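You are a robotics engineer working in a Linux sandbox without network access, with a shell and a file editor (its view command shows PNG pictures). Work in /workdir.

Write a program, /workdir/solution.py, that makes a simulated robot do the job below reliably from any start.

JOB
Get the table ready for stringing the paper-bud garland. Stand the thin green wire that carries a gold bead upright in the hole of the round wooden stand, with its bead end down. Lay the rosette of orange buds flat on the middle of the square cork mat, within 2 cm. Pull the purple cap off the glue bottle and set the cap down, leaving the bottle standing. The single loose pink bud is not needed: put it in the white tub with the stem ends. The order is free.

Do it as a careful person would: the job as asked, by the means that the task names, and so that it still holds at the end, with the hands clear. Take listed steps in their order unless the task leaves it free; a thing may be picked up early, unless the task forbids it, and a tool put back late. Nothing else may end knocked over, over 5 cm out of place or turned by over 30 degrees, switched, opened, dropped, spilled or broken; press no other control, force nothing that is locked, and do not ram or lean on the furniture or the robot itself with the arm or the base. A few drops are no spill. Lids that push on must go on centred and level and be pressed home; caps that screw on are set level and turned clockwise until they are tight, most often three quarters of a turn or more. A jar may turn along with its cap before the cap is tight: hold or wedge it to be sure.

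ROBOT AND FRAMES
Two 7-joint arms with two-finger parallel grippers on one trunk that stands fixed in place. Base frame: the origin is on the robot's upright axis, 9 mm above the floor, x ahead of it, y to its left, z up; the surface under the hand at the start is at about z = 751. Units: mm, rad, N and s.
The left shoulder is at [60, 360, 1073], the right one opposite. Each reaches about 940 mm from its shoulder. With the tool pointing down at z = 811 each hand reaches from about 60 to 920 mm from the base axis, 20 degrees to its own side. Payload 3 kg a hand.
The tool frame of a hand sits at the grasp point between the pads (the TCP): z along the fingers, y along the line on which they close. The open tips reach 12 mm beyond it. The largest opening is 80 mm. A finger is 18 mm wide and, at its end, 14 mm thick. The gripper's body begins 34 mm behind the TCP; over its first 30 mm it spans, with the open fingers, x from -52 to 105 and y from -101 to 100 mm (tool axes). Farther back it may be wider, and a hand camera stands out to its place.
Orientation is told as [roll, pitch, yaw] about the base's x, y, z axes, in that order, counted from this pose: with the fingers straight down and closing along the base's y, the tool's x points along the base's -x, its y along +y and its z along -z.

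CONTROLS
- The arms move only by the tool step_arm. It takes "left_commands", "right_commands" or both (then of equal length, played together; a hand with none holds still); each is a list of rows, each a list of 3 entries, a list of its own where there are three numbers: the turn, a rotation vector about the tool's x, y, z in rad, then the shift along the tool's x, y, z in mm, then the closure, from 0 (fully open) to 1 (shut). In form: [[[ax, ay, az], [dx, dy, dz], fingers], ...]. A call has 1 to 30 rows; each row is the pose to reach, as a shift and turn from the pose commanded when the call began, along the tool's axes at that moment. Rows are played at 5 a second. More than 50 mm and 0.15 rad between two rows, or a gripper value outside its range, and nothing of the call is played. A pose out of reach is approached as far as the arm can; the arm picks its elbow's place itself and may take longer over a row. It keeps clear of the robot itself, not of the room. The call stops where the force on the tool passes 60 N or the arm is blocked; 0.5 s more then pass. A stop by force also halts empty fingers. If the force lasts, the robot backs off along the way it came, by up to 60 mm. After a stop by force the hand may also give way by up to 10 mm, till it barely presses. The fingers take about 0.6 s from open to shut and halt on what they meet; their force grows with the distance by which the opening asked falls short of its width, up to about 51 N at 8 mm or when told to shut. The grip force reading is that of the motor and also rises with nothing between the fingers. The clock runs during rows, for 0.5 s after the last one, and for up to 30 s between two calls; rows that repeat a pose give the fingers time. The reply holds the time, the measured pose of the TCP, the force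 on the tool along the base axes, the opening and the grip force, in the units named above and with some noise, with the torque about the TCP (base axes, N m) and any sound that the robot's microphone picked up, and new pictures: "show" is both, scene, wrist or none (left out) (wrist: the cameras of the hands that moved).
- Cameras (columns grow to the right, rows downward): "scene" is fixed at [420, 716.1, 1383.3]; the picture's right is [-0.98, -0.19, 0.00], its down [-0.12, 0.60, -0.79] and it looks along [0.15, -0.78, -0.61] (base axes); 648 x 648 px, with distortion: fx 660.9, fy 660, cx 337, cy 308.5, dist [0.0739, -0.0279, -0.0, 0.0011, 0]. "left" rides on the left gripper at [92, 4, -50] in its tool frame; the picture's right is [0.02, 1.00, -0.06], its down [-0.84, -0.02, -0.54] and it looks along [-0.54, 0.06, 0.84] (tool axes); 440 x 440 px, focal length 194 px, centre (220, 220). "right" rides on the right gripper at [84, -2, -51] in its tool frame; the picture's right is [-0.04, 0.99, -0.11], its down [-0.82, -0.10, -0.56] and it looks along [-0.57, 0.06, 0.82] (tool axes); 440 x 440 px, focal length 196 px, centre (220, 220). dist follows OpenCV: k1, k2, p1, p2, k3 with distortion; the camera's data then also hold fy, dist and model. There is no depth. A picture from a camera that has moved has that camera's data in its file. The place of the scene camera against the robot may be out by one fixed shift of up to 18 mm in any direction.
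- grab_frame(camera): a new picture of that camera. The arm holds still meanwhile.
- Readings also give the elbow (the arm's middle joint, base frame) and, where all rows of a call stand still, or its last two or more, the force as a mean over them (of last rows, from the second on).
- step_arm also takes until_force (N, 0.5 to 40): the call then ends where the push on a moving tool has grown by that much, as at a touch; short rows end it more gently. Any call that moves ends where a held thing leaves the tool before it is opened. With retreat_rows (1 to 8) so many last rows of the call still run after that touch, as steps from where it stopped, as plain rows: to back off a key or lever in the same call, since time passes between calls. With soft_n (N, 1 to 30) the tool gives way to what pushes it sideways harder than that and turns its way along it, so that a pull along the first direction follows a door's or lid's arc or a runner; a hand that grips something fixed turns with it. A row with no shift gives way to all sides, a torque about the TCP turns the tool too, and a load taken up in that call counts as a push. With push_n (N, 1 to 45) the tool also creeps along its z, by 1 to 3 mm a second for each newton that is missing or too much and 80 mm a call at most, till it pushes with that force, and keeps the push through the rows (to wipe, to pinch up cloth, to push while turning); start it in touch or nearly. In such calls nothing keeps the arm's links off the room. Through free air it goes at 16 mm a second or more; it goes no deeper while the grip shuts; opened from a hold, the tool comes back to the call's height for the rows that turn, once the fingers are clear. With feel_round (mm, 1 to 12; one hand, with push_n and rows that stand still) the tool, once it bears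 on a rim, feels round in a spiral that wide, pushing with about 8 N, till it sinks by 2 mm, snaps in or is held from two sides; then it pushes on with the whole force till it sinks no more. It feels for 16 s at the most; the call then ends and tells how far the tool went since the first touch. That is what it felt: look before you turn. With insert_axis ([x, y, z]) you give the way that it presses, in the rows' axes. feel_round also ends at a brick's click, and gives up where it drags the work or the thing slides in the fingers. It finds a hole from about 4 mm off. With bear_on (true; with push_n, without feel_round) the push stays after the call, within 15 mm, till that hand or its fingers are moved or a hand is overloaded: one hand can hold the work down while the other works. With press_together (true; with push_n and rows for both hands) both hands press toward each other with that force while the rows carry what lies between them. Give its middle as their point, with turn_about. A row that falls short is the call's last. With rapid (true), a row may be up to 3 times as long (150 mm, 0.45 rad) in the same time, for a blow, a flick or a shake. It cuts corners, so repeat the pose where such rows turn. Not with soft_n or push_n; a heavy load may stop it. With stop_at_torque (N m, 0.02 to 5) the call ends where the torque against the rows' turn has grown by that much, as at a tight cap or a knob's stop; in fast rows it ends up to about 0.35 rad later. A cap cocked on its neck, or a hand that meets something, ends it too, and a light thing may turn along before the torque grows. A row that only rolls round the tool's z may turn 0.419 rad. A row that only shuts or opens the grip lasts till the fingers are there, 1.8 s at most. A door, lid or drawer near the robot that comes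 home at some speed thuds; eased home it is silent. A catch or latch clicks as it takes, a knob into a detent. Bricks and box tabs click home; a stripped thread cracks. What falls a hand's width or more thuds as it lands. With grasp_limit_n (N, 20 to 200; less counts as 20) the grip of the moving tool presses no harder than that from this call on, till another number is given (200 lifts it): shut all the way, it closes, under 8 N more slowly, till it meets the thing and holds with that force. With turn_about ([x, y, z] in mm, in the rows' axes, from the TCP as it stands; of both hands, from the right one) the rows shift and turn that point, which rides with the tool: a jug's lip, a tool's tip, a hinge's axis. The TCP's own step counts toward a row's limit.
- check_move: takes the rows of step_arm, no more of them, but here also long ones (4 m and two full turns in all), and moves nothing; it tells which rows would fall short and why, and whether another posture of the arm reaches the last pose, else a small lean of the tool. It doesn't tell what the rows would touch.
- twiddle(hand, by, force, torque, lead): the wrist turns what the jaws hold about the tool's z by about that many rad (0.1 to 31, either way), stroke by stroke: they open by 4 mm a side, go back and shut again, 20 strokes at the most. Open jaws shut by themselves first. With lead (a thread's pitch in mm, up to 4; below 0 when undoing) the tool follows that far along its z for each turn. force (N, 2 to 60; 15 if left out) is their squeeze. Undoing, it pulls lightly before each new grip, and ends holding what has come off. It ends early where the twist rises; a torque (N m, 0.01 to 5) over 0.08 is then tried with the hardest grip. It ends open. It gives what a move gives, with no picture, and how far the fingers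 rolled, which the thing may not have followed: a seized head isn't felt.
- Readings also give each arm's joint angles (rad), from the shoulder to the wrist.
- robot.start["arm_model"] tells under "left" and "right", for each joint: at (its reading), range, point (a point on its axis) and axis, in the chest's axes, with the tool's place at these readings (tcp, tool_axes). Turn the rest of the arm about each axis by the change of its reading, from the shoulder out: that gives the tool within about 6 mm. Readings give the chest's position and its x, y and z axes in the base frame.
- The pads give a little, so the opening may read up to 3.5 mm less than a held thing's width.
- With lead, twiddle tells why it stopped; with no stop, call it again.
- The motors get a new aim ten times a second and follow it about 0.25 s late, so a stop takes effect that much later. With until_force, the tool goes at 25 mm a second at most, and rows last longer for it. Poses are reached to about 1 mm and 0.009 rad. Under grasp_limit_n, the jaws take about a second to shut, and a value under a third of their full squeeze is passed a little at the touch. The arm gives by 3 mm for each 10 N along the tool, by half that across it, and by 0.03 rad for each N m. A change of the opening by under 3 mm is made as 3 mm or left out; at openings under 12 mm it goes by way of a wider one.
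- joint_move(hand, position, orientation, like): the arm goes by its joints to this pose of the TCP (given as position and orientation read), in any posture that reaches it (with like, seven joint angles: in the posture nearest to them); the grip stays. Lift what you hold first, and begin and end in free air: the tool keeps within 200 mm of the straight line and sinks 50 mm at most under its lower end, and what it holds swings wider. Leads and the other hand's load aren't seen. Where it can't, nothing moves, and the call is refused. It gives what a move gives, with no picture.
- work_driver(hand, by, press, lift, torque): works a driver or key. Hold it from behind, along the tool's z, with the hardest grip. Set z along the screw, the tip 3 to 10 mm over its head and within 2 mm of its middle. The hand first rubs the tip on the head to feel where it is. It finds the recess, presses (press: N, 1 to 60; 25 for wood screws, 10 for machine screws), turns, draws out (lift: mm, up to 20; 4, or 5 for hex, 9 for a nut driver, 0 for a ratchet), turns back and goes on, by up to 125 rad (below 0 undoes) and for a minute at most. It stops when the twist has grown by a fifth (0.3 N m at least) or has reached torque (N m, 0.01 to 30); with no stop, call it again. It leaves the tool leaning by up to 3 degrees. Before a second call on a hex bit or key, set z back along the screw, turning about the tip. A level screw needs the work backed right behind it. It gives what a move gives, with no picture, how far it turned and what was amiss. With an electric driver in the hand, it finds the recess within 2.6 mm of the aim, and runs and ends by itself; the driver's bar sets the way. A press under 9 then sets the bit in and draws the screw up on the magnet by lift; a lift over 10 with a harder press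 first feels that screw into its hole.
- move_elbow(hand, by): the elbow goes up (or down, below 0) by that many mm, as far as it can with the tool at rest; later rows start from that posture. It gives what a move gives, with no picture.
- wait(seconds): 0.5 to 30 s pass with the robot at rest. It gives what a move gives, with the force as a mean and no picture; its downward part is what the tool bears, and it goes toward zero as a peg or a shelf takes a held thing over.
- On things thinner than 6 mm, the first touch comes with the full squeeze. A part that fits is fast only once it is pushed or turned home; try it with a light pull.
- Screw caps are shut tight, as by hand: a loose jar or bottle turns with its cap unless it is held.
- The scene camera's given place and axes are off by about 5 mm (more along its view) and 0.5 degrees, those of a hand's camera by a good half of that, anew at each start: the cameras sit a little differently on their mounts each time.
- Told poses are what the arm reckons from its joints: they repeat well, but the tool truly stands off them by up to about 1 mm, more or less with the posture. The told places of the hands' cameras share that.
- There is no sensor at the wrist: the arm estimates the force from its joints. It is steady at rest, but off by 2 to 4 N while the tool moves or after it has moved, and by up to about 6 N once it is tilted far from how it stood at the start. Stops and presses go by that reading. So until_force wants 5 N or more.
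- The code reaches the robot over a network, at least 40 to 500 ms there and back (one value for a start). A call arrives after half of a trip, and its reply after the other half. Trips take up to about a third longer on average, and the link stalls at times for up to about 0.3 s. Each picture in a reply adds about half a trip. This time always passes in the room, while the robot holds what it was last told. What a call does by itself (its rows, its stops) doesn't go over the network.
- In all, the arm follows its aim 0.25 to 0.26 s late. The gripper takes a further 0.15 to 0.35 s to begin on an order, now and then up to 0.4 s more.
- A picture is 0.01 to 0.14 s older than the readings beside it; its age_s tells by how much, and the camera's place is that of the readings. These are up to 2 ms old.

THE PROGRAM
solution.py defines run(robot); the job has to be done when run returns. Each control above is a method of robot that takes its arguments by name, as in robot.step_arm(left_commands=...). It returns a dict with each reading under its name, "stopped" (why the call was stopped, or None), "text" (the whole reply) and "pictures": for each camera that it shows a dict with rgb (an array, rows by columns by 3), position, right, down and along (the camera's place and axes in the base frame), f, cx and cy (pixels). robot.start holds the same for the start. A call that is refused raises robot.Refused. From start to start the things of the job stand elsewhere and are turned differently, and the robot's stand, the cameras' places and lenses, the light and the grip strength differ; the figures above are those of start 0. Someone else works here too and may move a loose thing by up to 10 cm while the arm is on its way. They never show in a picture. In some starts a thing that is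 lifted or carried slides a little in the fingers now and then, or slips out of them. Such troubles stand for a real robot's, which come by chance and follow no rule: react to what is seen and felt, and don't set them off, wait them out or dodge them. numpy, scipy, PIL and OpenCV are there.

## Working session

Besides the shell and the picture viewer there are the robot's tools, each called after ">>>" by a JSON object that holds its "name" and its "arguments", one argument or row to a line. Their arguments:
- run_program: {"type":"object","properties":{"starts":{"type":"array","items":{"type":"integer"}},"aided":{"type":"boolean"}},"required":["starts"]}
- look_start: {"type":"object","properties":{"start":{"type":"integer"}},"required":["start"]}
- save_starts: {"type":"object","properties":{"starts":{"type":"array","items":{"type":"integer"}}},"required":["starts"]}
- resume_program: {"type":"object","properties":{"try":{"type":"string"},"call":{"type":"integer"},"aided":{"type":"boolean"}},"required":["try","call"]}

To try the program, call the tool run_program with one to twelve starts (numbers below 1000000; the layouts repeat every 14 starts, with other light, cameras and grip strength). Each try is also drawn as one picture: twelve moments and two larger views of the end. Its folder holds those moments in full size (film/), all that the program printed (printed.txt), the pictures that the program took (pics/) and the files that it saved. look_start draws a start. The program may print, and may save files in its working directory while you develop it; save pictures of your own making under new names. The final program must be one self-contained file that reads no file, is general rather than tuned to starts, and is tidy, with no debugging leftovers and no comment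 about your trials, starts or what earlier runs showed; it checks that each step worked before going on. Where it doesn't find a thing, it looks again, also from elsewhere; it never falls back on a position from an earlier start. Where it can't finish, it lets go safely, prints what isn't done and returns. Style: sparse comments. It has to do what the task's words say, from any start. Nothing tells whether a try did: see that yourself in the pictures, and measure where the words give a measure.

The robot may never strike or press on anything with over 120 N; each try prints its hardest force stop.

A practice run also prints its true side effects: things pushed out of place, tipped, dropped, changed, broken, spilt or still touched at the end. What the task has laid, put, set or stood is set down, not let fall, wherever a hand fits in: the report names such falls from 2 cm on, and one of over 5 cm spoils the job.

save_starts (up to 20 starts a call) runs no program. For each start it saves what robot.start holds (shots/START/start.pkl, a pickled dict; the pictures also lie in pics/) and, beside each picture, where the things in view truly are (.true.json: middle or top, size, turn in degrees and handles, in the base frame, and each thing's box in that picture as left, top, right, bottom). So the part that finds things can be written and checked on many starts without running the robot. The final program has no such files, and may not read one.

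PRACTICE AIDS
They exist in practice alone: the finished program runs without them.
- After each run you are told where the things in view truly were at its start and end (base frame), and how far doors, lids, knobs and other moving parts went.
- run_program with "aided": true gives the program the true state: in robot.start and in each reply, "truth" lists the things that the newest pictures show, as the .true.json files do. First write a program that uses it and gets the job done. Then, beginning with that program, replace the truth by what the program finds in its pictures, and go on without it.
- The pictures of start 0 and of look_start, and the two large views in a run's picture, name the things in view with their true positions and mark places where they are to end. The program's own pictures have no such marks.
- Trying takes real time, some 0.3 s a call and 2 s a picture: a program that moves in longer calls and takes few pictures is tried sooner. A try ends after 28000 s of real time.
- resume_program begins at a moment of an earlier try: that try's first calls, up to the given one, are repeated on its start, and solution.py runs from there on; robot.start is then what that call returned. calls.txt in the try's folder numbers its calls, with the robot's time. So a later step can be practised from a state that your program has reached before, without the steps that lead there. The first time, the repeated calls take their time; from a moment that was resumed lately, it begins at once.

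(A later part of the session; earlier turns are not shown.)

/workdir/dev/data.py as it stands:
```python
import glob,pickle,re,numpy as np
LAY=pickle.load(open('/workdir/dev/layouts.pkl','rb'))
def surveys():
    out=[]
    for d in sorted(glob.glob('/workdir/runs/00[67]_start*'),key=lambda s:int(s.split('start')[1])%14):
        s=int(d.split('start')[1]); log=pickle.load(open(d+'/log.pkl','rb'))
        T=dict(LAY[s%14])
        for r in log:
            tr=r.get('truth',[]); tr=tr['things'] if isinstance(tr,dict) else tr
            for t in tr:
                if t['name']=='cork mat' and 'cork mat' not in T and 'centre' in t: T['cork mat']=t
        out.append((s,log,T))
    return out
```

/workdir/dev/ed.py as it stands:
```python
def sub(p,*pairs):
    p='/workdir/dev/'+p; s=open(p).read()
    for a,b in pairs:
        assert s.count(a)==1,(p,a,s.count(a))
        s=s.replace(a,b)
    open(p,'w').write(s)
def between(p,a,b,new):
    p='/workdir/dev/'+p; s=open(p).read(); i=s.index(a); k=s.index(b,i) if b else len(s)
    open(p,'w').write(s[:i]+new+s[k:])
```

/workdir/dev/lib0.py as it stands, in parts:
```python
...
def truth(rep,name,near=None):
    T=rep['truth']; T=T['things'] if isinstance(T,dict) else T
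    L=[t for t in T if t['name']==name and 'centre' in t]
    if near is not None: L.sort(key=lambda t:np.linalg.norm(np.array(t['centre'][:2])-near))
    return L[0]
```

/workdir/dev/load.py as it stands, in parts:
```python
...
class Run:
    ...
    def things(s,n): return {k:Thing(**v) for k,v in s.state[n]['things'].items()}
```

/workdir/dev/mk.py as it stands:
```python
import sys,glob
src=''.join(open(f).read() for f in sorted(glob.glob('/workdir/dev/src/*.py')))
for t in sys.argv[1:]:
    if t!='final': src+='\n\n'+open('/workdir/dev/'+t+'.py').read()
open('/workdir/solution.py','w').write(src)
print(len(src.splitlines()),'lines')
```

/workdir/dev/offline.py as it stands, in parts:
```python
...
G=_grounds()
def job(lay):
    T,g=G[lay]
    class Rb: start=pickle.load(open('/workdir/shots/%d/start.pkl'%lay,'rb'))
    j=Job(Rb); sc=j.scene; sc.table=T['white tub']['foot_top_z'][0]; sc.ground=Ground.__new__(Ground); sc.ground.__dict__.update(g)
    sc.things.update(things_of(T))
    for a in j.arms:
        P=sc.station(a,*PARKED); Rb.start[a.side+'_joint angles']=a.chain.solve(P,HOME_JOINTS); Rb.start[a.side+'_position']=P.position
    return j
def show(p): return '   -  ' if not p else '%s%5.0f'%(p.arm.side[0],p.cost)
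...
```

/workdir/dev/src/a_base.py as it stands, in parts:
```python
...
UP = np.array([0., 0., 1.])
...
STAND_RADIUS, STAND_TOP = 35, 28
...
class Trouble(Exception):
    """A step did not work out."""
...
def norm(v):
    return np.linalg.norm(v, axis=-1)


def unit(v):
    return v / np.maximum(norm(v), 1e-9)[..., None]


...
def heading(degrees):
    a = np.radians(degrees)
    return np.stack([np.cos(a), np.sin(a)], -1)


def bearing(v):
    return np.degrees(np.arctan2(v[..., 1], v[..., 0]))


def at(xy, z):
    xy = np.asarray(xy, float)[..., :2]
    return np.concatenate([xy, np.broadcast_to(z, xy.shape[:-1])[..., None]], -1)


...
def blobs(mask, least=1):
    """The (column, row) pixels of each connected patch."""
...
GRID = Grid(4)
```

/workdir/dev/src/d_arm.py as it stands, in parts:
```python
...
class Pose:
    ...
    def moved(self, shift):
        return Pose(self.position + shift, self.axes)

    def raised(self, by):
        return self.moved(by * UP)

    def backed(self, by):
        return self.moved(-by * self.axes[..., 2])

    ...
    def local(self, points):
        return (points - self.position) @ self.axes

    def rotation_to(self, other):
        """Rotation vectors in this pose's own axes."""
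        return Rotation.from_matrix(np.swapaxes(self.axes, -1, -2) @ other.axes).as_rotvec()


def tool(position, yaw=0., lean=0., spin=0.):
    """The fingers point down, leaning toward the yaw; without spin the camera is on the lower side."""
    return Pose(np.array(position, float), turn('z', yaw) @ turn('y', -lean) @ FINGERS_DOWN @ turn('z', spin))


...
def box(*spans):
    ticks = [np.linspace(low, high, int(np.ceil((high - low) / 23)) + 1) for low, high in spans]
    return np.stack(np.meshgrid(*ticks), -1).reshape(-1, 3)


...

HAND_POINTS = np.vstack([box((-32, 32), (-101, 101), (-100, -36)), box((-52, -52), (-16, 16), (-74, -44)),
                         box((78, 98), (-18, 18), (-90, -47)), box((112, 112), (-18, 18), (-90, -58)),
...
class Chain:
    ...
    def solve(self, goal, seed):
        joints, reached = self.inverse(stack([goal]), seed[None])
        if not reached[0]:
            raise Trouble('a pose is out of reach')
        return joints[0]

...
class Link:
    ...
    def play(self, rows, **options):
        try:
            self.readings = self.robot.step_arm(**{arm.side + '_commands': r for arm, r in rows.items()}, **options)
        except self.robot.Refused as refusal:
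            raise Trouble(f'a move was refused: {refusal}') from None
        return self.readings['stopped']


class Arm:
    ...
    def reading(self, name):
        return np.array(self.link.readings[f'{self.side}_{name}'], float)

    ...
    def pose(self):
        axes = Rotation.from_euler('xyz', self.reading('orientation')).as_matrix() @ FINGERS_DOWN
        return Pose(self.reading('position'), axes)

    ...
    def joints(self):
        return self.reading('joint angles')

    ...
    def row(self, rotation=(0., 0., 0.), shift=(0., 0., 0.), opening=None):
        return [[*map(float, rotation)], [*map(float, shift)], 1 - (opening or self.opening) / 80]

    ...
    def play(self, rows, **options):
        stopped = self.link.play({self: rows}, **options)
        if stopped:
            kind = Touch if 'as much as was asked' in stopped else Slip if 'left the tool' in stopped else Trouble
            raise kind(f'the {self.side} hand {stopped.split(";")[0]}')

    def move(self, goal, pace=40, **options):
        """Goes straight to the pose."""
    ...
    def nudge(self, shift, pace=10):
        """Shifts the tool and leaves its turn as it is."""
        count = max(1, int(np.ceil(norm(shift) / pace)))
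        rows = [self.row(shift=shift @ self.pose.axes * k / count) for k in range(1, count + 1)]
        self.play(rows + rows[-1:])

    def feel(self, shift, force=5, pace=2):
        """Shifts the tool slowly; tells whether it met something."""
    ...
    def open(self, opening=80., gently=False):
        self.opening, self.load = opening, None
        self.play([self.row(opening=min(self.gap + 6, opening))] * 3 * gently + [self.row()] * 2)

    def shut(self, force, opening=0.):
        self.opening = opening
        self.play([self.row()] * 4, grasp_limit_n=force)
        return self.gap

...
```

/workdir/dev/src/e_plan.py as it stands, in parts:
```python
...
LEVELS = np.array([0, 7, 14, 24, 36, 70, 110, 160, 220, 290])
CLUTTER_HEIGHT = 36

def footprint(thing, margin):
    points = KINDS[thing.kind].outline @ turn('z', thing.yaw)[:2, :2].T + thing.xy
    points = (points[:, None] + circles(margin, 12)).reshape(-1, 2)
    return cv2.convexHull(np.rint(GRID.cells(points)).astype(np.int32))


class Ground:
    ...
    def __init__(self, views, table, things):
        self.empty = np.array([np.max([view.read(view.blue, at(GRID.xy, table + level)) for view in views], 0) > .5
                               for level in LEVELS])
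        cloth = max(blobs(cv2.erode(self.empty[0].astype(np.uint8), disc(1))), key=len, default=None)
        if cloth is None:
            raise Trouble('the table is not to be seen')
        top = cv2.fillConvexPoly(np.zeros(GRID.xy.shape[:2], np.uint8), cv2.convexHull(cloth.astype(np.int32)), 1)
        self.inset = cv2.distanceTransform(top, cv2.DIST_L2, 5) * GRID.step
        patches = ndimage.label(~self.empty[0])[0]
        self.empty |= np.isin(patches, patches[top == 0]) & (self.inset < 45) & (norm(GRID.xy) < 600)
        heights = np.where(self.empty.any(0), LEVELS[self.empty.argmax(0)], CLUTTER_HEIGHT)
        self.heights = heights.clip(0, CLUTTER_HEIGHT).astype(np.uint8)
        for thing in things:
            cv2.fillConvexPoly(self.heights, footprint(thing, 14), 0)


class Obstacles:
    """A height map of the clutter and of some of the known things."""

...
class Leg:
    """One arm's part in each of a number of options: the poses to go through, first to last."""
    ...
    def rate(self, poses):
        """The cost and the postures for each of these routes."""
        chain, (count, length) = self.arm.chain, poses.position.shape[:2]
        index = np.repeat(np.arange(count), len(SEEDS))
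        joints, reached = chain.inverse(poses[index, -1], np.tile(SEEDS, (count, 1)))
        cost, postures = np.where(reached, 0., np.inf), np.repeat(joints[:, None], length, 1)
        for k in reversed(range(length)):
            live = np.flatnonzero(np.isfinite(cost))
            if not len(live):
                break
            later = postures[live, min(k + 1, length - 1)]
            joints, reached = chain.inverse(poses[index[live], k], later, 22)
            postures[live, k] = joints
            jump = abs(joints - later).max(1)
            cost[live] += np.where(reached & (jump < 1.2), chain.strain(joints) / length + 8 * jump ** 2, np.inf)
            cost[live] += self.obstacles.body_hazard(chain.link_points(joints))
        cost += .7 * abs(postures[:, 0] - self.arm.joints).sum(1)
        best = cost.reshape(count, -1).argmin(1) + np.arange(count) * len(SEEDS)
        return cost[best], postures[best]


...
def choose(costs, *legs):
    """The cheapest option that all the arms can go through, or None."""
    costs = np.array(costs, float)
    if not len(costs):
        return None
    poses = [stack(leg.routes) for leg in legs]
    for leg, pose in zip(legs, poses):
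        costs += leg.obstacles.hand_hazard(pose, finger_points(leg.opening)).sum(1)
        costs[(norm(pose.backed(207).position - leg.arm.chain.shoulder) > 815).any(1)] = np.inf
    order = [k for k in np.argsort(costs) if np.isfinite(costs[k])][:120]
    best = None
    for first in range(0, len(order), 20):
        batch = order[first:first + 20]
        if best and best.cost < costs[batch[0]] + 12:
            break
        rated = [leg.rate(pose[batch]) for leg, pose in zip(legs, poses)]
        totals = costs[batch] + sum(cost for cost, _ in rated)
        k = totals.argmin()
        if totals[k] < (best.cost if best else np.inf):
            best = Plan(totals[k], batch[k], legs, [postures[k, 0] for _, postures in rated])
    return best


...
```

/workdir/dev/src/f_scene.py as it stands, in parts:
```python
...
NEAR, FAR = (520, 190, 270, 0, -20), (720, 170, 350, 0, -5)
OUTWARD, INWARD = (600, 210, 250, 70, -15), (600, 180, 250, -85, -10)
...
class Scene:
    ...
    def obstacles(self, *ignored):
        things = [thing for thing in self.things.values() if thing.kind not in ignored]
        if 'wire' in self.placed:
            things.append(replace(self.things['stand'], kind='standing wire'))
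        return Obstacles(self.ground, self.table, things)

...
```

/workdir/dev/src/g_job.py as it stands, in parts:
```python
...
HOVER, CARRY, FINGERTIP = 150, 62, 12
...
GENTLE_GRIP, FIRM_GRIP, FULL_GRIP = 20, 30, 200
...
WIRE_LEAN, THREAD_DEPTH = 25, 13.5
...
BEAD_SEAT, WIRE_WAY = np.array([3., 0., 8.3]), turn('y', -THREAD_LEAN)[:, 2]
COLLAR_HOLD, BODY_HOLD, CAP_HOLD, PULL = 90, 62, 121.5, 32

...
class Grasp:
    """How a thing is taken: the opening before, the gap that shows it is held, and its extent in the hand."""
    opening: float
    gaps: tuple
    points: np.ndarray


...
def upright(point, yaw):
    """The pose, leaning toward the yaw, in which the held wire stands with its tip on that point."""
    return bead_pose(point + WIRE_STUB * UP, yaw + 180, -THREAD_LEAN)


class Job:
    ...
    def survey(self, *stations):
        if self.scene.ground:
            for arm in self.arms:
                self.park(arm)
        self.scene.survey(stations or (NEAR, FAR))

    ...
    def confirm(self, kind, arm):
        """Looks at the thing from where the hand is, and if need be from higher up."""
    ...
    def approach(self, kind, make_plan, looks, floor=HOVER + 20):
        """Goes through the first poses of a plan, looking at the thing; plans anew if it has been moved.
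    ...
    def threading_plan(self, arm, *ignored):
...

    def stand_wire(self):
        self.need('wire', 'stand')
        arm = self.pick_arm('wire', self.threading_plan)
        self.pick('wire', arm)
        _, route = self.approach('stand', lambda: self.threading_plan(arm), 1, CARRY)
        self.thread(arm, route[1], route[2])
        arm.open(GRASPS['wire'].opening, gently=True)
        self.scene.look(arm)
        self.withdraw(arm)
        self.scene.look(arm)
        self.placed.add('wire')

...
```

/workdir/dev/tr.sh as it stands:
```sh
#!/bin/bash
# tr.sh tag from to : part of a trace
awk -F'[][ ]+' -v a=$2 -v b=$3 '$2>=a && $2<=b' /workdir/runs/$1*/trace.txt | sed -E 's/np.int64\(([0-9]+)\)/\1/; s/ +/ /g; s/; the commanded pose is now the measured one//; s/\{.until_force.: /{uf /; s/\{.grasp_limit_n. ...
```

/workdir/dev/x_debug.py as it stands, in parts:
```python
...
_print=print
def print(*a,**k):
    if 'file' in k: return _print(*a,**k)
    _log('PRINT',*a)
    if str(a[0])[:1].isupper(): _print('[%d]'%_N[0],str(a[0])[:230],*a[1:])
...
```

```bash
cd /workdir
dev/tr.sh 024_start9 14 34 200 | grep -v "pic\|_plan" | sed -E 's/ q \[[^]]*\]//'; cat > /tmp/t.py <<'E'
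import sys; sys.path.insert(0,'/workdir/dev')
from load import *
import json
for s in range(20):
    for f in glob.glob('shots/%d/pics/*.true.json'%s):
        T=json.load(open(f)); T=T['things'] if isinstance(T,dict) else T
        t=[t for t in T if t['name']=='wire stand']
        if t:
            c=np.array(t[0]['centre'])+[0,0,14]; print(s,c,min(norm(c-[60,y,1073]) for y in(360,-360)).round(),end=' | '); break
print(t[0])
E
python /tmp/t.py
```

```text
14 r 14 [ 497.1 -229.3 1016.5] gap 80.0 0.0 F [ 1.2 -0.9 -1.2] 
15 r 13 [424.6 28.5 911.2] gap 80.0 0.0 F [-0.3 -0.4 0.8] 
16 < locate wire ([494.1, 4.4], 342.5, 0, 1.0) (0.0s)
17 r 4 [424.4 26.5 816.6] gap 16.2 0.2 F [-0.8 0.8 1.2] 
18 r 4 [423.8 26.4 783.4] gap 16.2 0.0 F [-0.3 0.7 1.4] 
19 r 8 {uf 5} [423.4 26.8 775.3] gap 16.2 0.0 F [0.2 0.3 1.7] TOUCH
19 < touch_down right -1.1 (2.7s)
20 r 2 [423.5 26.5 776.3] gap 16.2 0.1 F [0.2 0.2 1.3] 
21 r 4 {gl 20} [423.8 26.7 778.1] gap 0.0 2.2 F [1.4 0.7 3.8] stopped in row 1 (right hand): the force on the tool passed its limit at 60 N (the readings are from af
21 truth wire [455.0, 27.0, 764.0] -84.0 93 
21 >> recover
22 r 5 [424.3 26.8 777.8] gap 29.8 0.1 F [0.6 1.2 4.7] 
22 truth wire [450.0, 9.0, 764.0] 89.0 93 
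23 r 4 [399.5 33.6 813.9] gap 30.0 0.1 F [ 0.5 -0.2 0.4] 
23 truth wire [449.0, 8.0, 764.0] 88.0 93 
24 r 4 [399. 34.1 910.1] gap 30.0 0.0 F [-0.8 0.1 -0.2] 
25 < locate wire ([490.6, 9.1], 1.0, 0, 1.0) (0.0s)
26 r 4 [417. 7.8 815.1] gap 18.1 0.0 F [0. 0.9 1.4] 
27 r 4 [416.9 7.9 782.8] gap 14.9 0.0 F [-1.4 1.3 2.1] 
28 r 8 {uf 5} [417.1 7.8 775.4] gap 14.9 0.3 F [-2.1 1.4 3. ] TOUCH
28 < touch_down right 0.1 (3.3s)
29 r 2 [417.2 7.6 776.2] gap 14.9 0.0 F [-0.9 1.6 1.2] 
30 r 4 {gl 20} [417.1 7.5 776.1] gap 0.8 4.7 F [-0.9 1.6 1.3] 
30 truth wire [449.0, 8.0, 764.0] 89.0 93 
31 r 3 [417.1 7.6 795.9] gap 0.8 4.1 F [-1.1 0.8 0.1] 
31 truth wire [449.0, 8.0, 784.0] 89.0 93 
32 truth wire [449.0, 8.0, 784.0] 88.0 93 
33 r 5 [417.2 7.6 777.5] gap 0.8 4.5 F [-0.9 0.2 2. ] 
33 truth wire [449.0, 8.0, 766.0] 88.0 93 
34 r 2 [417.2 7.6 777.6] gap 15.8 0.0 F [-0.8 0.2 2.1] 
34 truth wire [449.0, 8.0, 764.0] 88.0 93 
0 [920. -63. 779.] 956.0 | 1 [857.  15. 792.] 913.0 | 2 [912. -39. 794.] 952.0 | 3 [825. -27. 793.] 880.0 | 4 [915.  20. 794.] 961.0 | 5 [585. -78. 796.] 657.0 | 6 [ 686. -168.  783.] 716.0 | 7 [793. -48. 794.] 844.0 | 8 [892.  59. 794.] 928.0 | 9 [ 604. -267.  788.] 621.0 | 10 [938. 143. 796.] 946.0 | 11 [843. -60. 788.] 886.0 | 12 [851.  52. 789.] 895.0 | 13 [ 516. -205.  796.] 556.0 | 14 [920. -63. 779.] 956.0 | 15 [857.  15. 792.] 913.0 | 16 [912. -39. 794.] 952.0 | 17 [825. -27. 793.] 880.0 | 18 [915.  20. 794.] 961.0 | 19 [585. -78. 796.] 657.0 | {'name': 'wire stand', 'centre': [585.0, -78.0, 782.0], 'size': [70.0, 70.0, 28.0], 'yaw': -19.0, 'tilt': 0, 'foot_top_z': [768.0, 796.0], 'box': [343, 497, 420, 574]}
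```

```bash
cd /workdir && cat > dev/x_geo.py <<'E'
def _do(self):
    arm=self.arms[0]; R=self.link.robot
    for lim in (None,20,200):
        out=[]
        for o in (4,3,2.4,2,1.6,1.2,.9,.6,.3):
            arm.open(16); arm.opening=o
            arm.play([arm.row()]*4,**({'grasp_limit_n':lim} if lim else {}))
            out.append('%s: %.1f/%.0f'%(o,arm.gap,arm.reading('grasp_force')))
        _print(lim,*out)
    out=[]
    for o in (2,1.2,.6):
        arm.open(16); arm.opening=o
        arm.play([arm.row(opening=x) for x in np.linspace(10,o,20)]+[arm.row()]*3)
        out.append('%s: %.1f/%.0f'%(o,arm.gap,arm.reading('grasp_force')))
    _print('ramp',*out)
    st=np.array(R.truth['stand'][0])+[0,0,14]
    for a in self.arms:
        rad=bearing(st[:2]-a.chain.shoulder[:2])
        for sw in (-25,25):
            p=upright(st-THREAD_DEPTH*UP,rad+sw)
            r=R.r.check_move(**{a.side+'_commands':[a.row(a.pose.rotation_to(p),a.pose.local(p.position))]})
            _print(a.side,sw,norm(p.position-a.chain.shoulder).round(),r['text'][:300])
Job.do=_do
E
python dev/mk.py x_debug x_geo
```

```text
1580 lines
```

>>> {"name": "run_program", "arguments": {
  "starts": [4],
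  "aided": true
}}

```text
start 4: the program ran to its end; ended at 114 s after 64 calls; force stops 0; side effects: none; picture: runs/025_start4/film.png
truly, at the start (base frame, mm): garland wire middle [486.0, 52.0, 770.0], turned -86.0 degrees; wire stand middle [915.0, 20.0, 780.0], turned -117.0 degrees; bud rosette middle [449.0, -54.0, 770.0], turned 6.0 degrees; cork mat top [690.0, -24.0, 772.0], turned -98.0 degrees; glue bottle middle [643.0, -230.0, 828.0], turned 83.0 degrees; dyed paper bud middle [601.0, 242.0, 769.0], turned -126.0 degrees; white tub middle [713.0, 152.0, 782.0], turned -90.0 degrees; glue cap middle [643.0, -230.0, 882.0], turned 83.0 degrees; awl middle [661.0, -370.0, 774.0], turned -88.0 degrees; bud rosette middle [864.0, -265.0, 774.0], turned -71.0 degrees; bud rosette middle [860.0, -199.0, 774.0], turned -88.0 degrees; cork mat middle [690.0, -24.0, 769.0], turned -95.0 degrees; medium-stemmed paper bud middle [762.0, 302.0, 774.0], turned 62.0 degrees; steel tray middle [891.0, -231.0, 773.0], turned -88.0 degrees; long-stemmed paper bud middle [782.0, 287.0, 774.0], turned -12.0 degrees; medium-stemmed paper bud middle [786.0, 294.0, 774.0], turned -32.0 degrees
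truly, at the end (base frame, mm): garland wire middle [486.0, 52.0, 770.0], turned -86.0 degrees; wire stand middle [915.0, 20.0, 780.0], turned -117.0 degrees; bud rosette middle [449.0, -54.0, 770.0], turned 6.0 degrees; cork mat top [690.0, -24.0, 772.0], turned -98.0 degrees; glue bottle middle [643.0, -230.0, 828.0], turned 83.0 degrees; dyed paper bud middle [601.0, 242.0, 769.0], turned -126.0 degrees; white tub middle [713.0, 152.0, 782.0], turned -90.0 degrees; glue cap middle [643.0, -230.0, 882.0], turned 83.0 degrees; awl middle [661.0, -370.0, 774.0], turned -88.0 degrees; bud rosette middle [864.0, -265.0, 774.0], turned -71.0 degrees; bud rosette middle [860.0, -199.0, 774.0], turned -88.0 degrees; cork mat middle [690.0, -24.0, 769.0], turned -95.0 degrees; medium-stemmed paper bud middle [762.0, 302.0, 774.0], turned 62.0 degrees; steel tray middle [891.0, -231.0, 773.0], turned -88.0 degrees; long-stemmed paper bud middle [782.0, 287.0, 774.0], turned -12.0 degrees; medium-stemmed paper bud middle [786.0, 294.0, 774.0], turned -32.0 degrees
None 4: 5.0/0 3: 4.0/0 2.4: 1.9/0 2: 1.9/0 1.6: 1.7/0 1.2: 0.0/17 0.9: 0.0/18 0.6: 0.0/17 0.3: 0.0/18
20 4: 4.0/0 3: 2.1/0 2.4: 2.1/0 2: 2.1/0 1.6: 2.1/0 1.2: 0.0/18 0.9: 0.0/17 0.6: 0.0/17 0.3: 0.0/17
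200 4: 4.0/0 3: 2.1/0 2.4: 2.1/0 2: 2.1/0 1.6: 2.1/0 1.2: 0.0/18 0.9: 0.0/17 0.6: 0.0/17 0.3: 0.0/17
ramp 2: 4.0/0 1.2: 0.0/17 0.6: 0.0/17
left -25 950.0 left hand would fall short: row 1 (row 1: the arm is stretched; short by 10.0 mm and 0.052 rad; no clear posture reaches the last pose from here)
left 25 950.0 left hand would fall short: row 1 (row 1: the arm is stretched; short by 11.0 mm and 0.07 rad; no clear posture reaches the last pose from here)
right -25 965.0 right hand would fall short: row 1 (row 1: the arm is stretched; short by 27.0 mm and 0.175 rad; no clear posture reaches the last pose from here)
right 25 965.0 right hand would fall short: row 1 (row 1: the arm is stretched; short by 27.0 mm and 0.14 rad; no clear posture reaches the last pose from here)
```

```bash
cd /workdir
ls runs | tr '\n' ' '; grep -l "truth wire.*inhand" runs/*/trace.txt; for f in $(grep -l "truth wire.*inhand" runs/00*/trace.txt runs/01[0-7]*/trace.txt); do echo $f; grep -B1 "truth wire" $f | tail -22 | sed -E 's/ q \[[^]]*\]//; s/ +/ /g' | cut -c1-130; done | head -60
```

```text
002_start0 003_start4 004_start4 005_start10 006_start0 006_start1 006_start2 006_start3 006_start5 006_start6 006_start7 007_start11 007_start12 007_start13 007_start18 007_start24 007_start8 007_start9 008_start0 008_start12 008_start18 009_start4 010_start4 011_start4 011_start5 011_start7 011_start9 012_start9 013_start9 014_start9 015_start9 016_start9 017_start5 017_start9 018_start5 018_start9 019_start5 019_start9 020_start5 020_start9 021_start9 022_start9 023_start9 024_start9 025_start4 runs/011_start5/trace.txt
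runs/011_start9/trace.txt
runs/020_start5/trace.txt
runs/020_start9/trace.txt
runs/011_start5/trace.txt
[ 0 0] truth wire [403.0, 131.0, 772.0] -84.0 93 
--
[161 346] r 4 {'grasp_limit_n': 200} [370.2 127.1 784.9] gap 0.0 42.2 F [ 0.7 -0.3 3.1] 
[161 346] truth wire [394.0, 132.0, 772.0] -74.0 93 
[162 348] r 5 [369.8 126.3 829.4] gap 0.0 42.0 F [-0.3 -0.4 0. ] 
[162 348] truth wire [382.0, 125.0, 772.0] -89.0 93 inhand [-23.1 2.4 53.9]
runs/011_start9/trace.txt
[ 0 0] truth wire [455.0, 17.0, 764.0] -107.0 93 
--
[166 401] l 4 {'grasp_limit_n': 200} [425.7 26.9 777.8] gap 0.0 43.6 F [ 1.1 -2.5 1.3] 
[166 401] truth wire [457.0, 19.0, 764.0] -111.0 93 
[167 403] l 5 [424.7 27. 820.8] gap 0.0 43.7 F [ 0.3 0.6 -0.3] 
[167 403] truth wire [457.0, 20.0, 764.0] -111.0 93 inhand [-6. -3.1 65.4]
```

```bash
cd /workdir && cat > /tmp/e.py <<'E'
import sys; sys.path.insert(0,'/workdir/dev')
from ed import *
between('src/d_arm.py',"HAND_POINTS = ","BALL = ","""HAND_POINTS = np.vstack([box((-23, 23), (-101, 101), (-100, -36)), box((-32, 32), (-40, 40), (-105, -85)),
                         box((-52, -52), (-16, 16), (-74, -44)), box((62, 62), (-62, 62), (-145, -125)),
                         box((78, 98), (-18, 18), (-90, -47)), box((112, 112), (-18, 18), (-90, -58)),
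                         box((45, 70), (-12, 12), (-115, -85))])
""")
sub('src/e_plan.py',("""    opening: float

""","""    opening: float
    least_bend: float = .8

"""),("""            jump = abs(joints - later).max(1)
""","""            jump = abs(joints - later).max(1)
            reached &= joints[:, 3] > self.least_bend
"""))
sub('src/g_job.py',("""    def stand_wire(self):
""","""    def drawing_plan(self, arm, shift, *ignored):
        stand, costs, routes = self.things['stand'], [], []
        for swing, lean, short in product(range(-35, 36, 5), (55, 62, 68, 74), (6, 11, 16, 21)):
            pose = tool(at(stand.xy + short * unit(shift), self.table + STAND_TOP), bearing(-shift) + swing, lean, 180)
            pose = pose.moved(-pose.axes @ FINGER_CORNER)
            routes.append([pose.moved(at(50 * unit(shift), 50.)), pose.raised(8), pose, pose.moved(at(shift, 0.))])
            costs.append(2 * short + abs(abs(swing) - 22) / 5)
        return choose(costs, Leg(arm, routes, self.scene.obstacles('stand', *ignored), 12, .62))

    def draw_stand(self, arm, shift):
        _, route = self.approach('stand', lambda: self.drawing_plan(arm, shift), 1)
        arm.move(route[1], 15)
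        if not arm.feel(-14 * UP):
            raise Trouble('the fingers do not touch the stand')
        arm.nudge(-1.2 * UP)
        arm.nudge(at(shift, 0.), 3)
        arm.nudge(10 * UP)
        arm.move(route[0].moved(at(shift, 0.)), 20)
        self.confirm('stand', arm)

    def stand_wire(self):
"""),("COLLAR_HOLD, BODY_HOLD","FINGER_CORNER = np.array([-9., 0., FINGERTIP])\nCOLLAR_HOLD, BODY_HOLD"))
sub('src/e_plan.py',("if np.isfinite(costs[k])][:120]","if np.isfinite(costs[k])][:240]"))
E
python /tmp/e.py; cat > /tmp/t.py <<'E'
import sys; sys.path.insert(0,'/workdir/dev')
from offline import *
import time
for lay in (0,2,4,10,8,1):
    j=job(lay); j.things['rosette'].xy=j.things['mat'].xy; st=j.things['stand']
    for a in j.arms:
        u=unit(a.chain.shoulder[:2]-st.xy); t=time.time()
        p=j.drawing_plan(a,30*u,'bottle'); t=time.time()-t
        o=[]
        for d in (0,10,20,30,40):
            j.things['stand']=replace(st,xy=st.xy+d*u); o.append(show(j.threading_plan(a,'bottle')))
        j.things['stand']=st
        print(lay,a.side,show(p),p and (list(product(range(-35, 36, 5), (55, 62, 68, 74), (6, 11, 16, 21)))[p.option],a.chain.solve(p.route[2],p.starts[0])),*o,'%.1fs'%t)
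E
python /tmp/t.py
```

```text
0 left    -   None    -      -      -      -      -   0.5s
0 right r   48 ((-5, 55, 11), array([ 0.4 ,  1.51, -0.2 ,  0.73, -0.14, -0.04, -2.76]))    -      -      -   r   20 r   12 0.3s
2 left    -   None    -      -      -      -      -   0.3s
2 right r   40 ((25, 62, 11), array([ 0.37,  1.42, -0.01,  0.68,  1.56,  0.38,  1.38]))    -      -   r   15 r   11 r   10 0.7s
4 left l   65 ((-25, 55, 21), array([ 0.38,  1.42, -0.01,  0.67,  1.22,  0.38,  1.69]))    -      -      -      -      -   0.2s
4 right    -   None    -      -      -      -      -   0.6s
10 left l   32 ((-25, 55, 6), array([ 0.25,  1.41, -0.01,  0.69,  1.23,  0.37,  1.68]))    -      -      -      -   l   21 0.2s
10 right    -   None    -      -      -      -      -   0.1s
8 left l   27 ((-20, 62, 6), array([ 0.37,  1.28, -0.  ,  0.89,  1.85,  0.3 ,  1.13])) l   16 l   15 l   14 l   14 l   13 0.2s
8 right    -   None    -      -      -      -   r   15 1.1s
1 left l   23 ((-20, 62, 6), array([ 0.43,  1.2 , -0.  ,  1.01,  1.98,  0.32,  0.98])) l   12 l   11 l   11 l   11 l   11 0.2s
1 right r   23 ((-25, 62, 6), array([ 0.44,  1.25,  0.  ,  0.94, -1.79,  0.39, -1.12])) r   13 r   12 r   11 r   11 r   11 0.2s
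```

```bash
cd /workdir && cat > /tmp/t.py <<'E'
import sys; sys.path.insert(0,'/workdir/dev')
from offline import *
from collections import defaultdict
o=defaultdict(list)
for lay in range(14):
    T,g=G[lay]; e=g['empty']; P,n=ndimage.label(g['heights']>0)
    for k in range(1,n+1):
        m=P==k
        if m.sum()<6 or m.sum()>20000: continue
        xy=GRID.xy[m]; name=min(T,key=lambda a: norm(xy-T[a]['centre'][:2]).min() if 'centre' in T[a] else 999)
        if norm(xy-T[name]['centre'][:2]).min()>30: name='?'
        o[name].append('%d:%d,%d,%d'%(m.sum(),*[100*(~e[i][m]).mean() for i in(1,2,3)]))
for k,v in o.items(): print(k,*v[:22])
E
python /tmp/t.py
```

```text
steel tray 2075:95,89,80 908:96,91,83 1030:95,90,70 1020:96,91,76
awl 42:97,88,35 64:96,81,37 74:89,68,32 55:90,61,16 40:92,85,45 42:97,90,64 38:55,23,0 45:100,100,68 58:98,93,53 40:100,95,55 37:91,70,18 51:96,78,33 9:100,88,0
? 25:84,36,0 13:100,23,0 13:69,0,0 22:72,22,0 16:81,6,0 9:77,0,0 6971:99,99,98 334:92,86,74 238:73,47,18 277:87,77,56 1350:93,89,82 252:73,46,13 879:94,88,76 2445:94,83,64 27:0,0,0 17:0,0,0 33:27,0,0 16:12,0,0 15:6,0,0 14:0,0,0 5264:100,100,100 288:94,89,79
medium-stemmed paper bud 3113:97,93,88 3522:97,94,86 3336:97,94,89 3122:97,94,89 3482:96,93,88 3384:98,96,93
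steel dish 280:95,90,80
white card disc 26:7,0,0 44:63,22,0 23:56,0,0 15:0,0,0 11:0,0,0 62:45,3,0 59:57,20,0 25:80,28,0 37:91,43,0 59:67,32,5
printed card disc 11:0,0,0 31:38,0,0 22:31,0,0 17:11,0,0
desk fan vanes 2242:95,90,77 1087:95,89,69 2243:95,90,82 1127:94,88,73 1134:95,90,79
short-stemmed paper bud 3461:95,92,84 3275:97,95,89
long-stemmed paper bud 3162:97,94,89 3566:96,92,85 3251:96,93,88
```

```bash
cd /workdir && cat > /tmp/e.py <<'E'
import sys; sys.path.insert(0,'/workdir/dev')
from ed import *
sub('src/e_plan.py',("""            cv2.fillConvexPoly(self.heights, footprint(thing, 14), 0)
""","""            cv2.fillConvexPoly(self.heights, footprint(thing, 14), 0)
        for columns, rows in map(np.transpose, blobs(self.heights > 0)):
            if np.median(self.heights[rows, columns]) <= 14:
                self.heights[rows, columns] = SCRAP_HEIGHT
"""),("CLUTTER_HEIGHT = 36","SCRAP_HEIGHT, CLUTTER_HEIGHT = 4, 36"))
E
python /tmp/e.py; rm dev/grounds.pkl; cat > /tmp/t.py <<'E'
import sys; sys.path.insert(0,'/workdir/dev')
from offline import *
import time
for lay in (0,2,4,10):
    j=job(lay); j.things['rosette'].xy=j.things['mat'].xy; st=j.things['stand']
    for a in j.arms:
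        u=unit(a.chain.shoulder[:2]-st.xy); t=time.time()
        p=j.drawing_plan(a,30*u,'bottle'); t=time.time()-t
        o=[]
        for d in (0,10,20,30,40):
            j.things['stand']=replace(st,xy=st.xy+d*u); o.append(show(j.threading_plan(a,'bottle')))
        j.things['stand']=st
        print(lay,a.side,show(p),p and (list(product(range(-35, 36, 5), (55, 62, 68, 74), (6, 11, 16, 21)))[p.option],a.chain.solve(p.route[2],p.starts[0])),*o,'%.1fs'%t)
E
python /tmp/t.py
cat > dev/x_wire.py <<'E'
def _do(self):
    self.survey(NEAR, OUTWARD, FAR, INWARD)
    st=self.things['stand']; arm=min(self.arms,key=lambda a:norm(a.chain.shoulder[:2]-st.xy))
    if norm(arm.chain.shoulder[:2]-st.xy)>890:
        self.draw_stand(arm,30*unit(arm.chain.shoulder[:2]-st.xy))
        self.survey()
    self.stand_wire()
Job.do=_do
E
python dev/mk.py x_debug x_wire
```

```text
0 left    -   None    -      -      -      -      -   0.4s
0 right r   48 ((-5, 55, 11), array([ 0.4 ,  1.51, -0.2 ,  0.73, -0.14, -0.04, -2.76]))    -      -      -   r   20 r   12 0.3s
2 left    -   None    -      -      -      -      -   0.8s
2 right r   40 ((25, 62, 11), array([ 0.37,  1.42, -0.01,  0.68,  1.56,  0.38,  1.38]))    -      -   r   15 r   11 r   10 0.6s
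4 left l   59 ((-25, 62, 21), array([ 0.38,  1.41, -0.01,  0.68,  1.56,  0.38,  1.37]))    -      -      -   l   16 l   15 0.8s
4 right    -   None    -      -      -      -      -   0.9s
10 left l   29 ((-25, 62, 6), array([ 0.25,  1.4 , -0.01,  0.7 ,  1.57,  0.38,  1.36]))    -      -   l   15 l   15 l   15 0.2s
10 right    -   None    -      -      -      -      -   0.1s
1592 lines
```

>>> {"name": "run_program", "arguments": {
  "starts": [4,10],
  "aided": true
}}

```text
start 4: the program crashed; ended at 56 s after 33 calls; force stops 0; side effects: none; picture: runs/026_start4/film.png
truly, at the start (base frame, mm): garland wire middle [486.0, 52.0, 770.0], turned -86.0 degrees; wire stand middle [915.0, 20.0, 780.0], turned -117.0 degrees; bud rosette middle [449.0, -54.0, 770.0], turned 6.0 degrees; cork mat top [690.0, -24.0, 772.0], turned -98.0 degrees; glue bottle middle [643.0, -230.0, 828.0], turned 83.0 degrees; dyed paper bud middle [601.0, 242.0, 769.0], turned -126.0 degrees; white tub middle [713.0, 152.0, 782.0], turned -90.0 degrees; glue cap middle [643.0, -230.0, 882.0], turned 83.0 degrees; awl middle [661.0, -370.0, 774.0], turned -88.0 degrees; bud rosette middle [864.0, -265.0, 774.0], turned -71.0 degrees; bud rosette middle [860.0, -199.0, 774.0], turned -88.0 degrees; cork mat middle [690.0, -24.0, 769.0], turned -95.0 degrees; medium-stemmed paper bud middle [762.0, 302.0, 774.0], turned 62.0 degrees; steel tray middle [891.0, -231.0, 773.0], turned -88.0 degrees; long-stemmed paper bud middle [782.0, 287.0, 774.0], turned -12.0 degrees; medium-stemmed paper bud middle [786.0, 294.0, 774.0], turned -32.0 degrees
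truly, at the end (base frame, mm): garland wire middle [486.0, 52.0, 770.0], turned -86.0 degrees; wire stand middle [915.0, 20.0, 780.0], turned -117.0 degrees; bud rosette middle [449.0, -54.0, 770.0], turned 6.0 degrees; cork mat top [690.0, -24.0, 772.0], turned -98.0 degrees; glue bottle middle [643.0, -230.0, 828.0], turned 83.0 degrees; dyed paper bud middle [601.0, 242.0, 769.0], turned -126.0 degrees; white tub middle [713.0, 152.0, 782.0], turned -90.0 degrees; glue cap middle [643.0, -230.0, 882.0], turned 83.0 degrees; awl middle [661.0, -370.0, 774.0], turned -88.0 degrees; steel dish middle [663.0, 506.0, 780.0], turned -88.0 degrees
truly, parts that move: desk fan vanes turns from 0 (shut) to 180 (open) degrees: 0 at the start, 0 to 0 on the way, 0 at the end
Traceback (most recent call last):
  File "solution.py", line 1580, in run
    try: j.do()
         ~~~~^^
  File "solution.py", line 1591, in _do
    self.stand_wire()
    ~~~~~~~~~~~~~~~^^
  File "solution.py", line 1569, in g
    r=f(self,*a,**k)
  File "solution.py", line 1437, in stand_wire
    arm = self.pick_arm('wire', self.threading_plan)
  File "solution.py", line 1200, in pick_arm
    raise Trouble(f'no hand can bring the {kind} to its place')
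<run_path>.Trouble: no hand can bring the wire to its place

start 10: the program crashed; ended at 65 s after 33 calls; force stops 0; side effects: none; picture: runs/026_start10/film.png
truly, at the start (base frame, mm): garland wire middle [479.0, 90.0, 772.0], turned -83.0 degrees; wire stand middle [938.0, 143.0, 782.0], turned 125.0 degrees; bud rosette middle [586.0, 7.0, 772.0], turned 89.0 degrees; cork mat top [687.0, 11.0, 774.0], turned -99.0 degrees; glue bottle middle [612.0, -124.0, 830.0], turned -11.0 degrees; dyed paper bud middle [568.0, 226.0, 771.0], turned 120.0 degrees; white tub middle [709.0, 190.0, 784.0], turned -74.0 degrees; glue cap middle [612.0, -124.0, 884.0], turned -11.0 degrees; awl middle [657.0, -317.0, 775.0], turned -86.0 degrees; cork mat middle [687.0, 11.0, 771.0], turned -96.0 degrees; medium-stemmed paper bud middle [735.0, 359.0, 776.0], turned 64.0 degrees; long-stemmed paper bud middle [756.0, 344.0, 775.0], turned -11.0 degrees; medium-stemmed paper bud middle [759.0, 350.0, 776.0], turned -30.0 degrees; medium-stemmed paper bud middle [748.0, 405.0, 776.0], turned -66.0 degrees; medium-stemmed paper bud middle [742.0, 431.0, 776.0], turned -36.0 degrees; short-stemmed paper bud middle [781.0, 307.0, 776.0], turned -104.0 degrees
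truly, at the end (base frame, mm): garland wire middle [479.0, 90.0, 772.0], turned -83.0 degrees; wire stand middle [937.0, 143.0, 782.0], turned 125.0 degrees; bud rosette middle [586.0, 7.0, 772.0], turned 89.0 degrees; cork mat top [687.0, 11.0, 774.0], turned -99.0 degrees; glue bottle middle [612.0, -124.0, 830.0], turned -11.0 degrees; dyed paper bud middle [568.0, 226.0, 771.0], turned 120.0 degrees; white tub middle [709.0, 190.0, 784.0], turned -74.0 degrees; steel dish middle [630.0, 559.0, 782.0], turned -86.0 degrees; glue cap middle [612.0, -124.0, 884.0], turned -11.0 degrees; awl middle [657.0, -317.0, 775.0], turned -86.0 degrees
truly, parts that move: desk fan vanes turns from 0 (shut) to 180 (open) degrees: 0 at the start, 0 to 0 on the way, 0 at the end
Traceback (most recent call last):
  File "solution.py", line 1580, in run
    try: j.do()
         ~~~~^^
  File "solution.py", line 1591, in _do
    self.stand_wire()
    ~~~~~~~~~~~~~~~^^
  File "solution.py", line 1569, in g
    r=f(self,*a,**k)
  File "solution.py", line 1437, in stand_wire
    arm = self.pick_arm('wire', self.threading_plan)
  File "solution.py", line 1200, in pick_arm
    raise Trouble(f'no hand can bring the {kind} to its place')
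<run_path>.Trouble: no hand can bring the wire to its place
```

```bash
cd /workdir && dev/tr.sh 026_start4 16 26 200 | grep -v "pic\|_plan";  dev/tr.sh 026_start10 16 26 200 | grep -v "pic\|_plan"
```

```text
16 l 2 [844.2 50.7 857.3] gap 12.6 0.0 F [ 2.6 0.5 -1. ] q [0.2 1.1 0.4 1.2 1.8 0.2 0.9] 
17 < locate stand ([914.2, 18.4], 0.0, 0, 1.0) (0.2s)
18 l 6 [889.7 30.4 816.7] gap 12.6 0.1 F [ 3.1 0.3 -1.4] q [0.3 1.4 0.2 0.7 1.5 0.2 1.4] 
19 l 7 {uf 5} [890.2 29.8 808.2] gap 12.6 0.2 F [ 2.8 -0.6 -0.3] q [0.3 1.4 0.2 0.7 1.4 0.2 1.4] TOUCH
20 l 2 [890.3 29.7 808.2] gap 12.6 0.2 F [2.9 0. 2.2] q [0.3 1.4 0.2 0.7 1.4 0.2 1.4] 
21 l 11 [862. 40.6 806.9] gap 12.6 0.0 F [ 3.1 -1.1 -1.1] q [0.2 1.3 0.4 0.9 1.7 0.2 1. ] 
22 l 2 [861.7 41.1 817.2] gap 12.6 0.0 F [ 4. -0.9 -0.4] q [0.2 1.2 0.4 1. 1.7 0.2 1. ] 
23 l 5 [815.7 59.8 858.1] gap 12.6 0.1 F [ 3. 0.5 -2.3] q [0.1 1. 0.5 1.3 2. 0.1 0.6] 
24 < locate stand ([915.0, 18.4], 0.0, 0, 1.0) (0.0s)
24 >> survey
25 l 14 [ 725.2 199.6 1120. ] gap 80.0 0.1 F [ 2.5 0.2 -1.2] q [-0.2 0.2 0.4 1.9 1. 0.6 0.5] 
26 l 13 [ 399.6 430. 1087.6] gap 80.0 0.1 F [1. 1.1 1.4] q [-0.4 -0.7 0.2 2.6 0.1 1.2 -0.3] 
16 l 2 [878.4 158.9 860.4] gap 11.7 0.2 F [0. 2.4 0.6] q [0. 1. 0.4 1.2 1.3 0.2 1.3] 
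17 < locate stand ([936.2, 142.8], 0.0, 0, 0.89) (0.1s)
18 l 6 [926.8 147. 818.5] gap 11.7 0.1 F [-1.9 1.3 1.2] q [0.2 1.4 0.2 0.8 1.1 0.3 1.7] 
19 l 7 {uf 5} [927.1 146.7 809.9] gap 11.7 0.1 F [0.4 2.9 1.1] q [0.2 1.4 0.2 0.7 1.1 0.3 1.7] TOUCH
20 l 2 [927.2 147. 809.9] gap 11.7 0.1 F [-0.4 2.8 6. ] q [0.2 1.4 0.2 0.7 1.1 0.3 1.7] 
21 l 12 [897.9 154. 809.9] gap 11.7 0.4 F [-0.5 1.7 4.6] q [0.1 1.2 0.3 1. 1.2 0.2 1.4] 
21 truth stand [937.0, 143.0, 782.0] 125.0 0 
22 l 2 [897.1 154. 818.3] gap 11.7 0.0 F [-1.5 2.3 -0.4] q [0.1 1.2 0.3 1. 1.2 0.2 1.4] 
23 l 5 [849.4 166.4 861.3] gap 11.7 0.1 F [-0.6 2.1 -0.4] q [-0.1 1. 0.5 1.4 1.4 0.1 1.1] 
24 < locate stand ([935.0, 143.6], 0.0, 0, 0.98) (0.0s)
24 >> survey
25 l 14 [ 717.4 265.3 1102.8] gap 79.9 0.1 F [-0.6 1.8 0.2] q [-0.2 0.1 0.3 2. 0.8 0.6 0.8] 
26 l 13 [ 399.6 429.1 1088.7] gap 79.9 0.1 F [0.9 0.7 1.2] q [-0.3 -0.7 0.1 2.6 0. 1.2 -0.2] 
```

```bash
cd /workdir
cat > /tmp/e.py <<'E'
import sys; sys.path.insert(0,'/workdir/dev')
from ed import *
between('src/g_job.py',"    def drawing_plan(","    def stand_wire","""    def drawing_plan(self, arm, shift, *ignored):
        stand, costs, routes = self.things['stand'], [], []
        for swing, lean, short in product(range(-30, 31, 5), (42, 47, 52, 56), (-6, 0, 5, 9, 12, 15, 18)):
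            point = at(stand.xy, self.table + STAND_TOP - 4)
            pose = tool(point, bearing(-shift) + swing, lean, 180)
            pose = pose.moved(-pose.axes @ FINGER_CORNER - at(short * heading(bearing(-shift) + swing), 0.))
            routes.append([pose.moved(at(40 * unit(shift), 60.)), pose.backed(30), pose, pose.moved(at(shift, 0.))])
            costs.append(2 * short + abs(swing) / 10)
        return choose(costs, Leg(arm, routes, self.scene.obstacles('stand', *ignored), 80, .62))

    def draw_stand(self, arm, shift):
        _, route = self.approach('stand', lambda: self.drawing_plan(arm, shift), 1)
        arm.move(route[1], 15)
        arm.move(route[2], 5)
        if not 50 < arm.shut(GENTLE_GRIP) < 76:
            raise Trouble('the fingers did not shut on the stand')
        arm.nudge(at(shift, 1.), 3)
        arm.open(80, gently=True)
        arm.move(route[0].moved(at(shift, 0.)), 20)
        self.confirm('stand', arm)

""")
sub('src/g_job.py',("np.array([-9., 0., FINGERTIP])","np.array([9., 0., FINGERTIP])"))
sub('src/e_plan.py',("""        costs[(norm(pose.backed(207).position - leg.arm.chain.shoulder) > 815).any(1)] = np.inf
""","""        for back, reach in ((0, 941), (207, 815)):
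            costs[(norm(pose.backed(back).position - leg.arm.chain.shoulder) > reach).any(1)] = np.inf
"""))
E
python /tmp/e.py; sed -i 's/range(-35, 36, 5), (55, 62, 68, 74), (6, 11, 16, 21)/range(-30, 31, 5), (42, 47, 52, 56), (-6, 0, 5, 9, 12, 15, 18)/' /tmp/t.py; python /tmp/t.py; python dev/mk.py x_debug x_wire
```

```text
0 left    -   None    -      -      -      -      -   0.1s
0 right r   49 ((-30, 47, 15), array([ 0.37,  1.48, -0.01,  0.61, -0.93,  0.5 , -1.86]))    -      -      -   r   20 r   12 0.2s
2 left    -   None    -      -      -      -      -   0.1s
2 right r   15 ((0, 47, 0), array([ 0.32,  1.48,  0.07,  0.71, -0.17,  0.14, -3.05]))    -      -   r   15 r   11 r   10 0.2s
4 left l   35 ((0, 42, 9), array([ 0.37,  1.48,  0.01,  0.64, -0.03,  0.29, -3.13]))    -      -      -   l   16 l   15 0.3s
4 right    -   None    -      -      -      -      -   0.1s
10 left l    5 ((5, 42, -6), array([ 0.25,  1.47, -0.03,  0.66, -0.14,  0.29, -2.92]))    -      -   l   15 l   15 l   15 0.2s
10 right    -   None    -      -      -      -      -   0.1s
1594 lines
```

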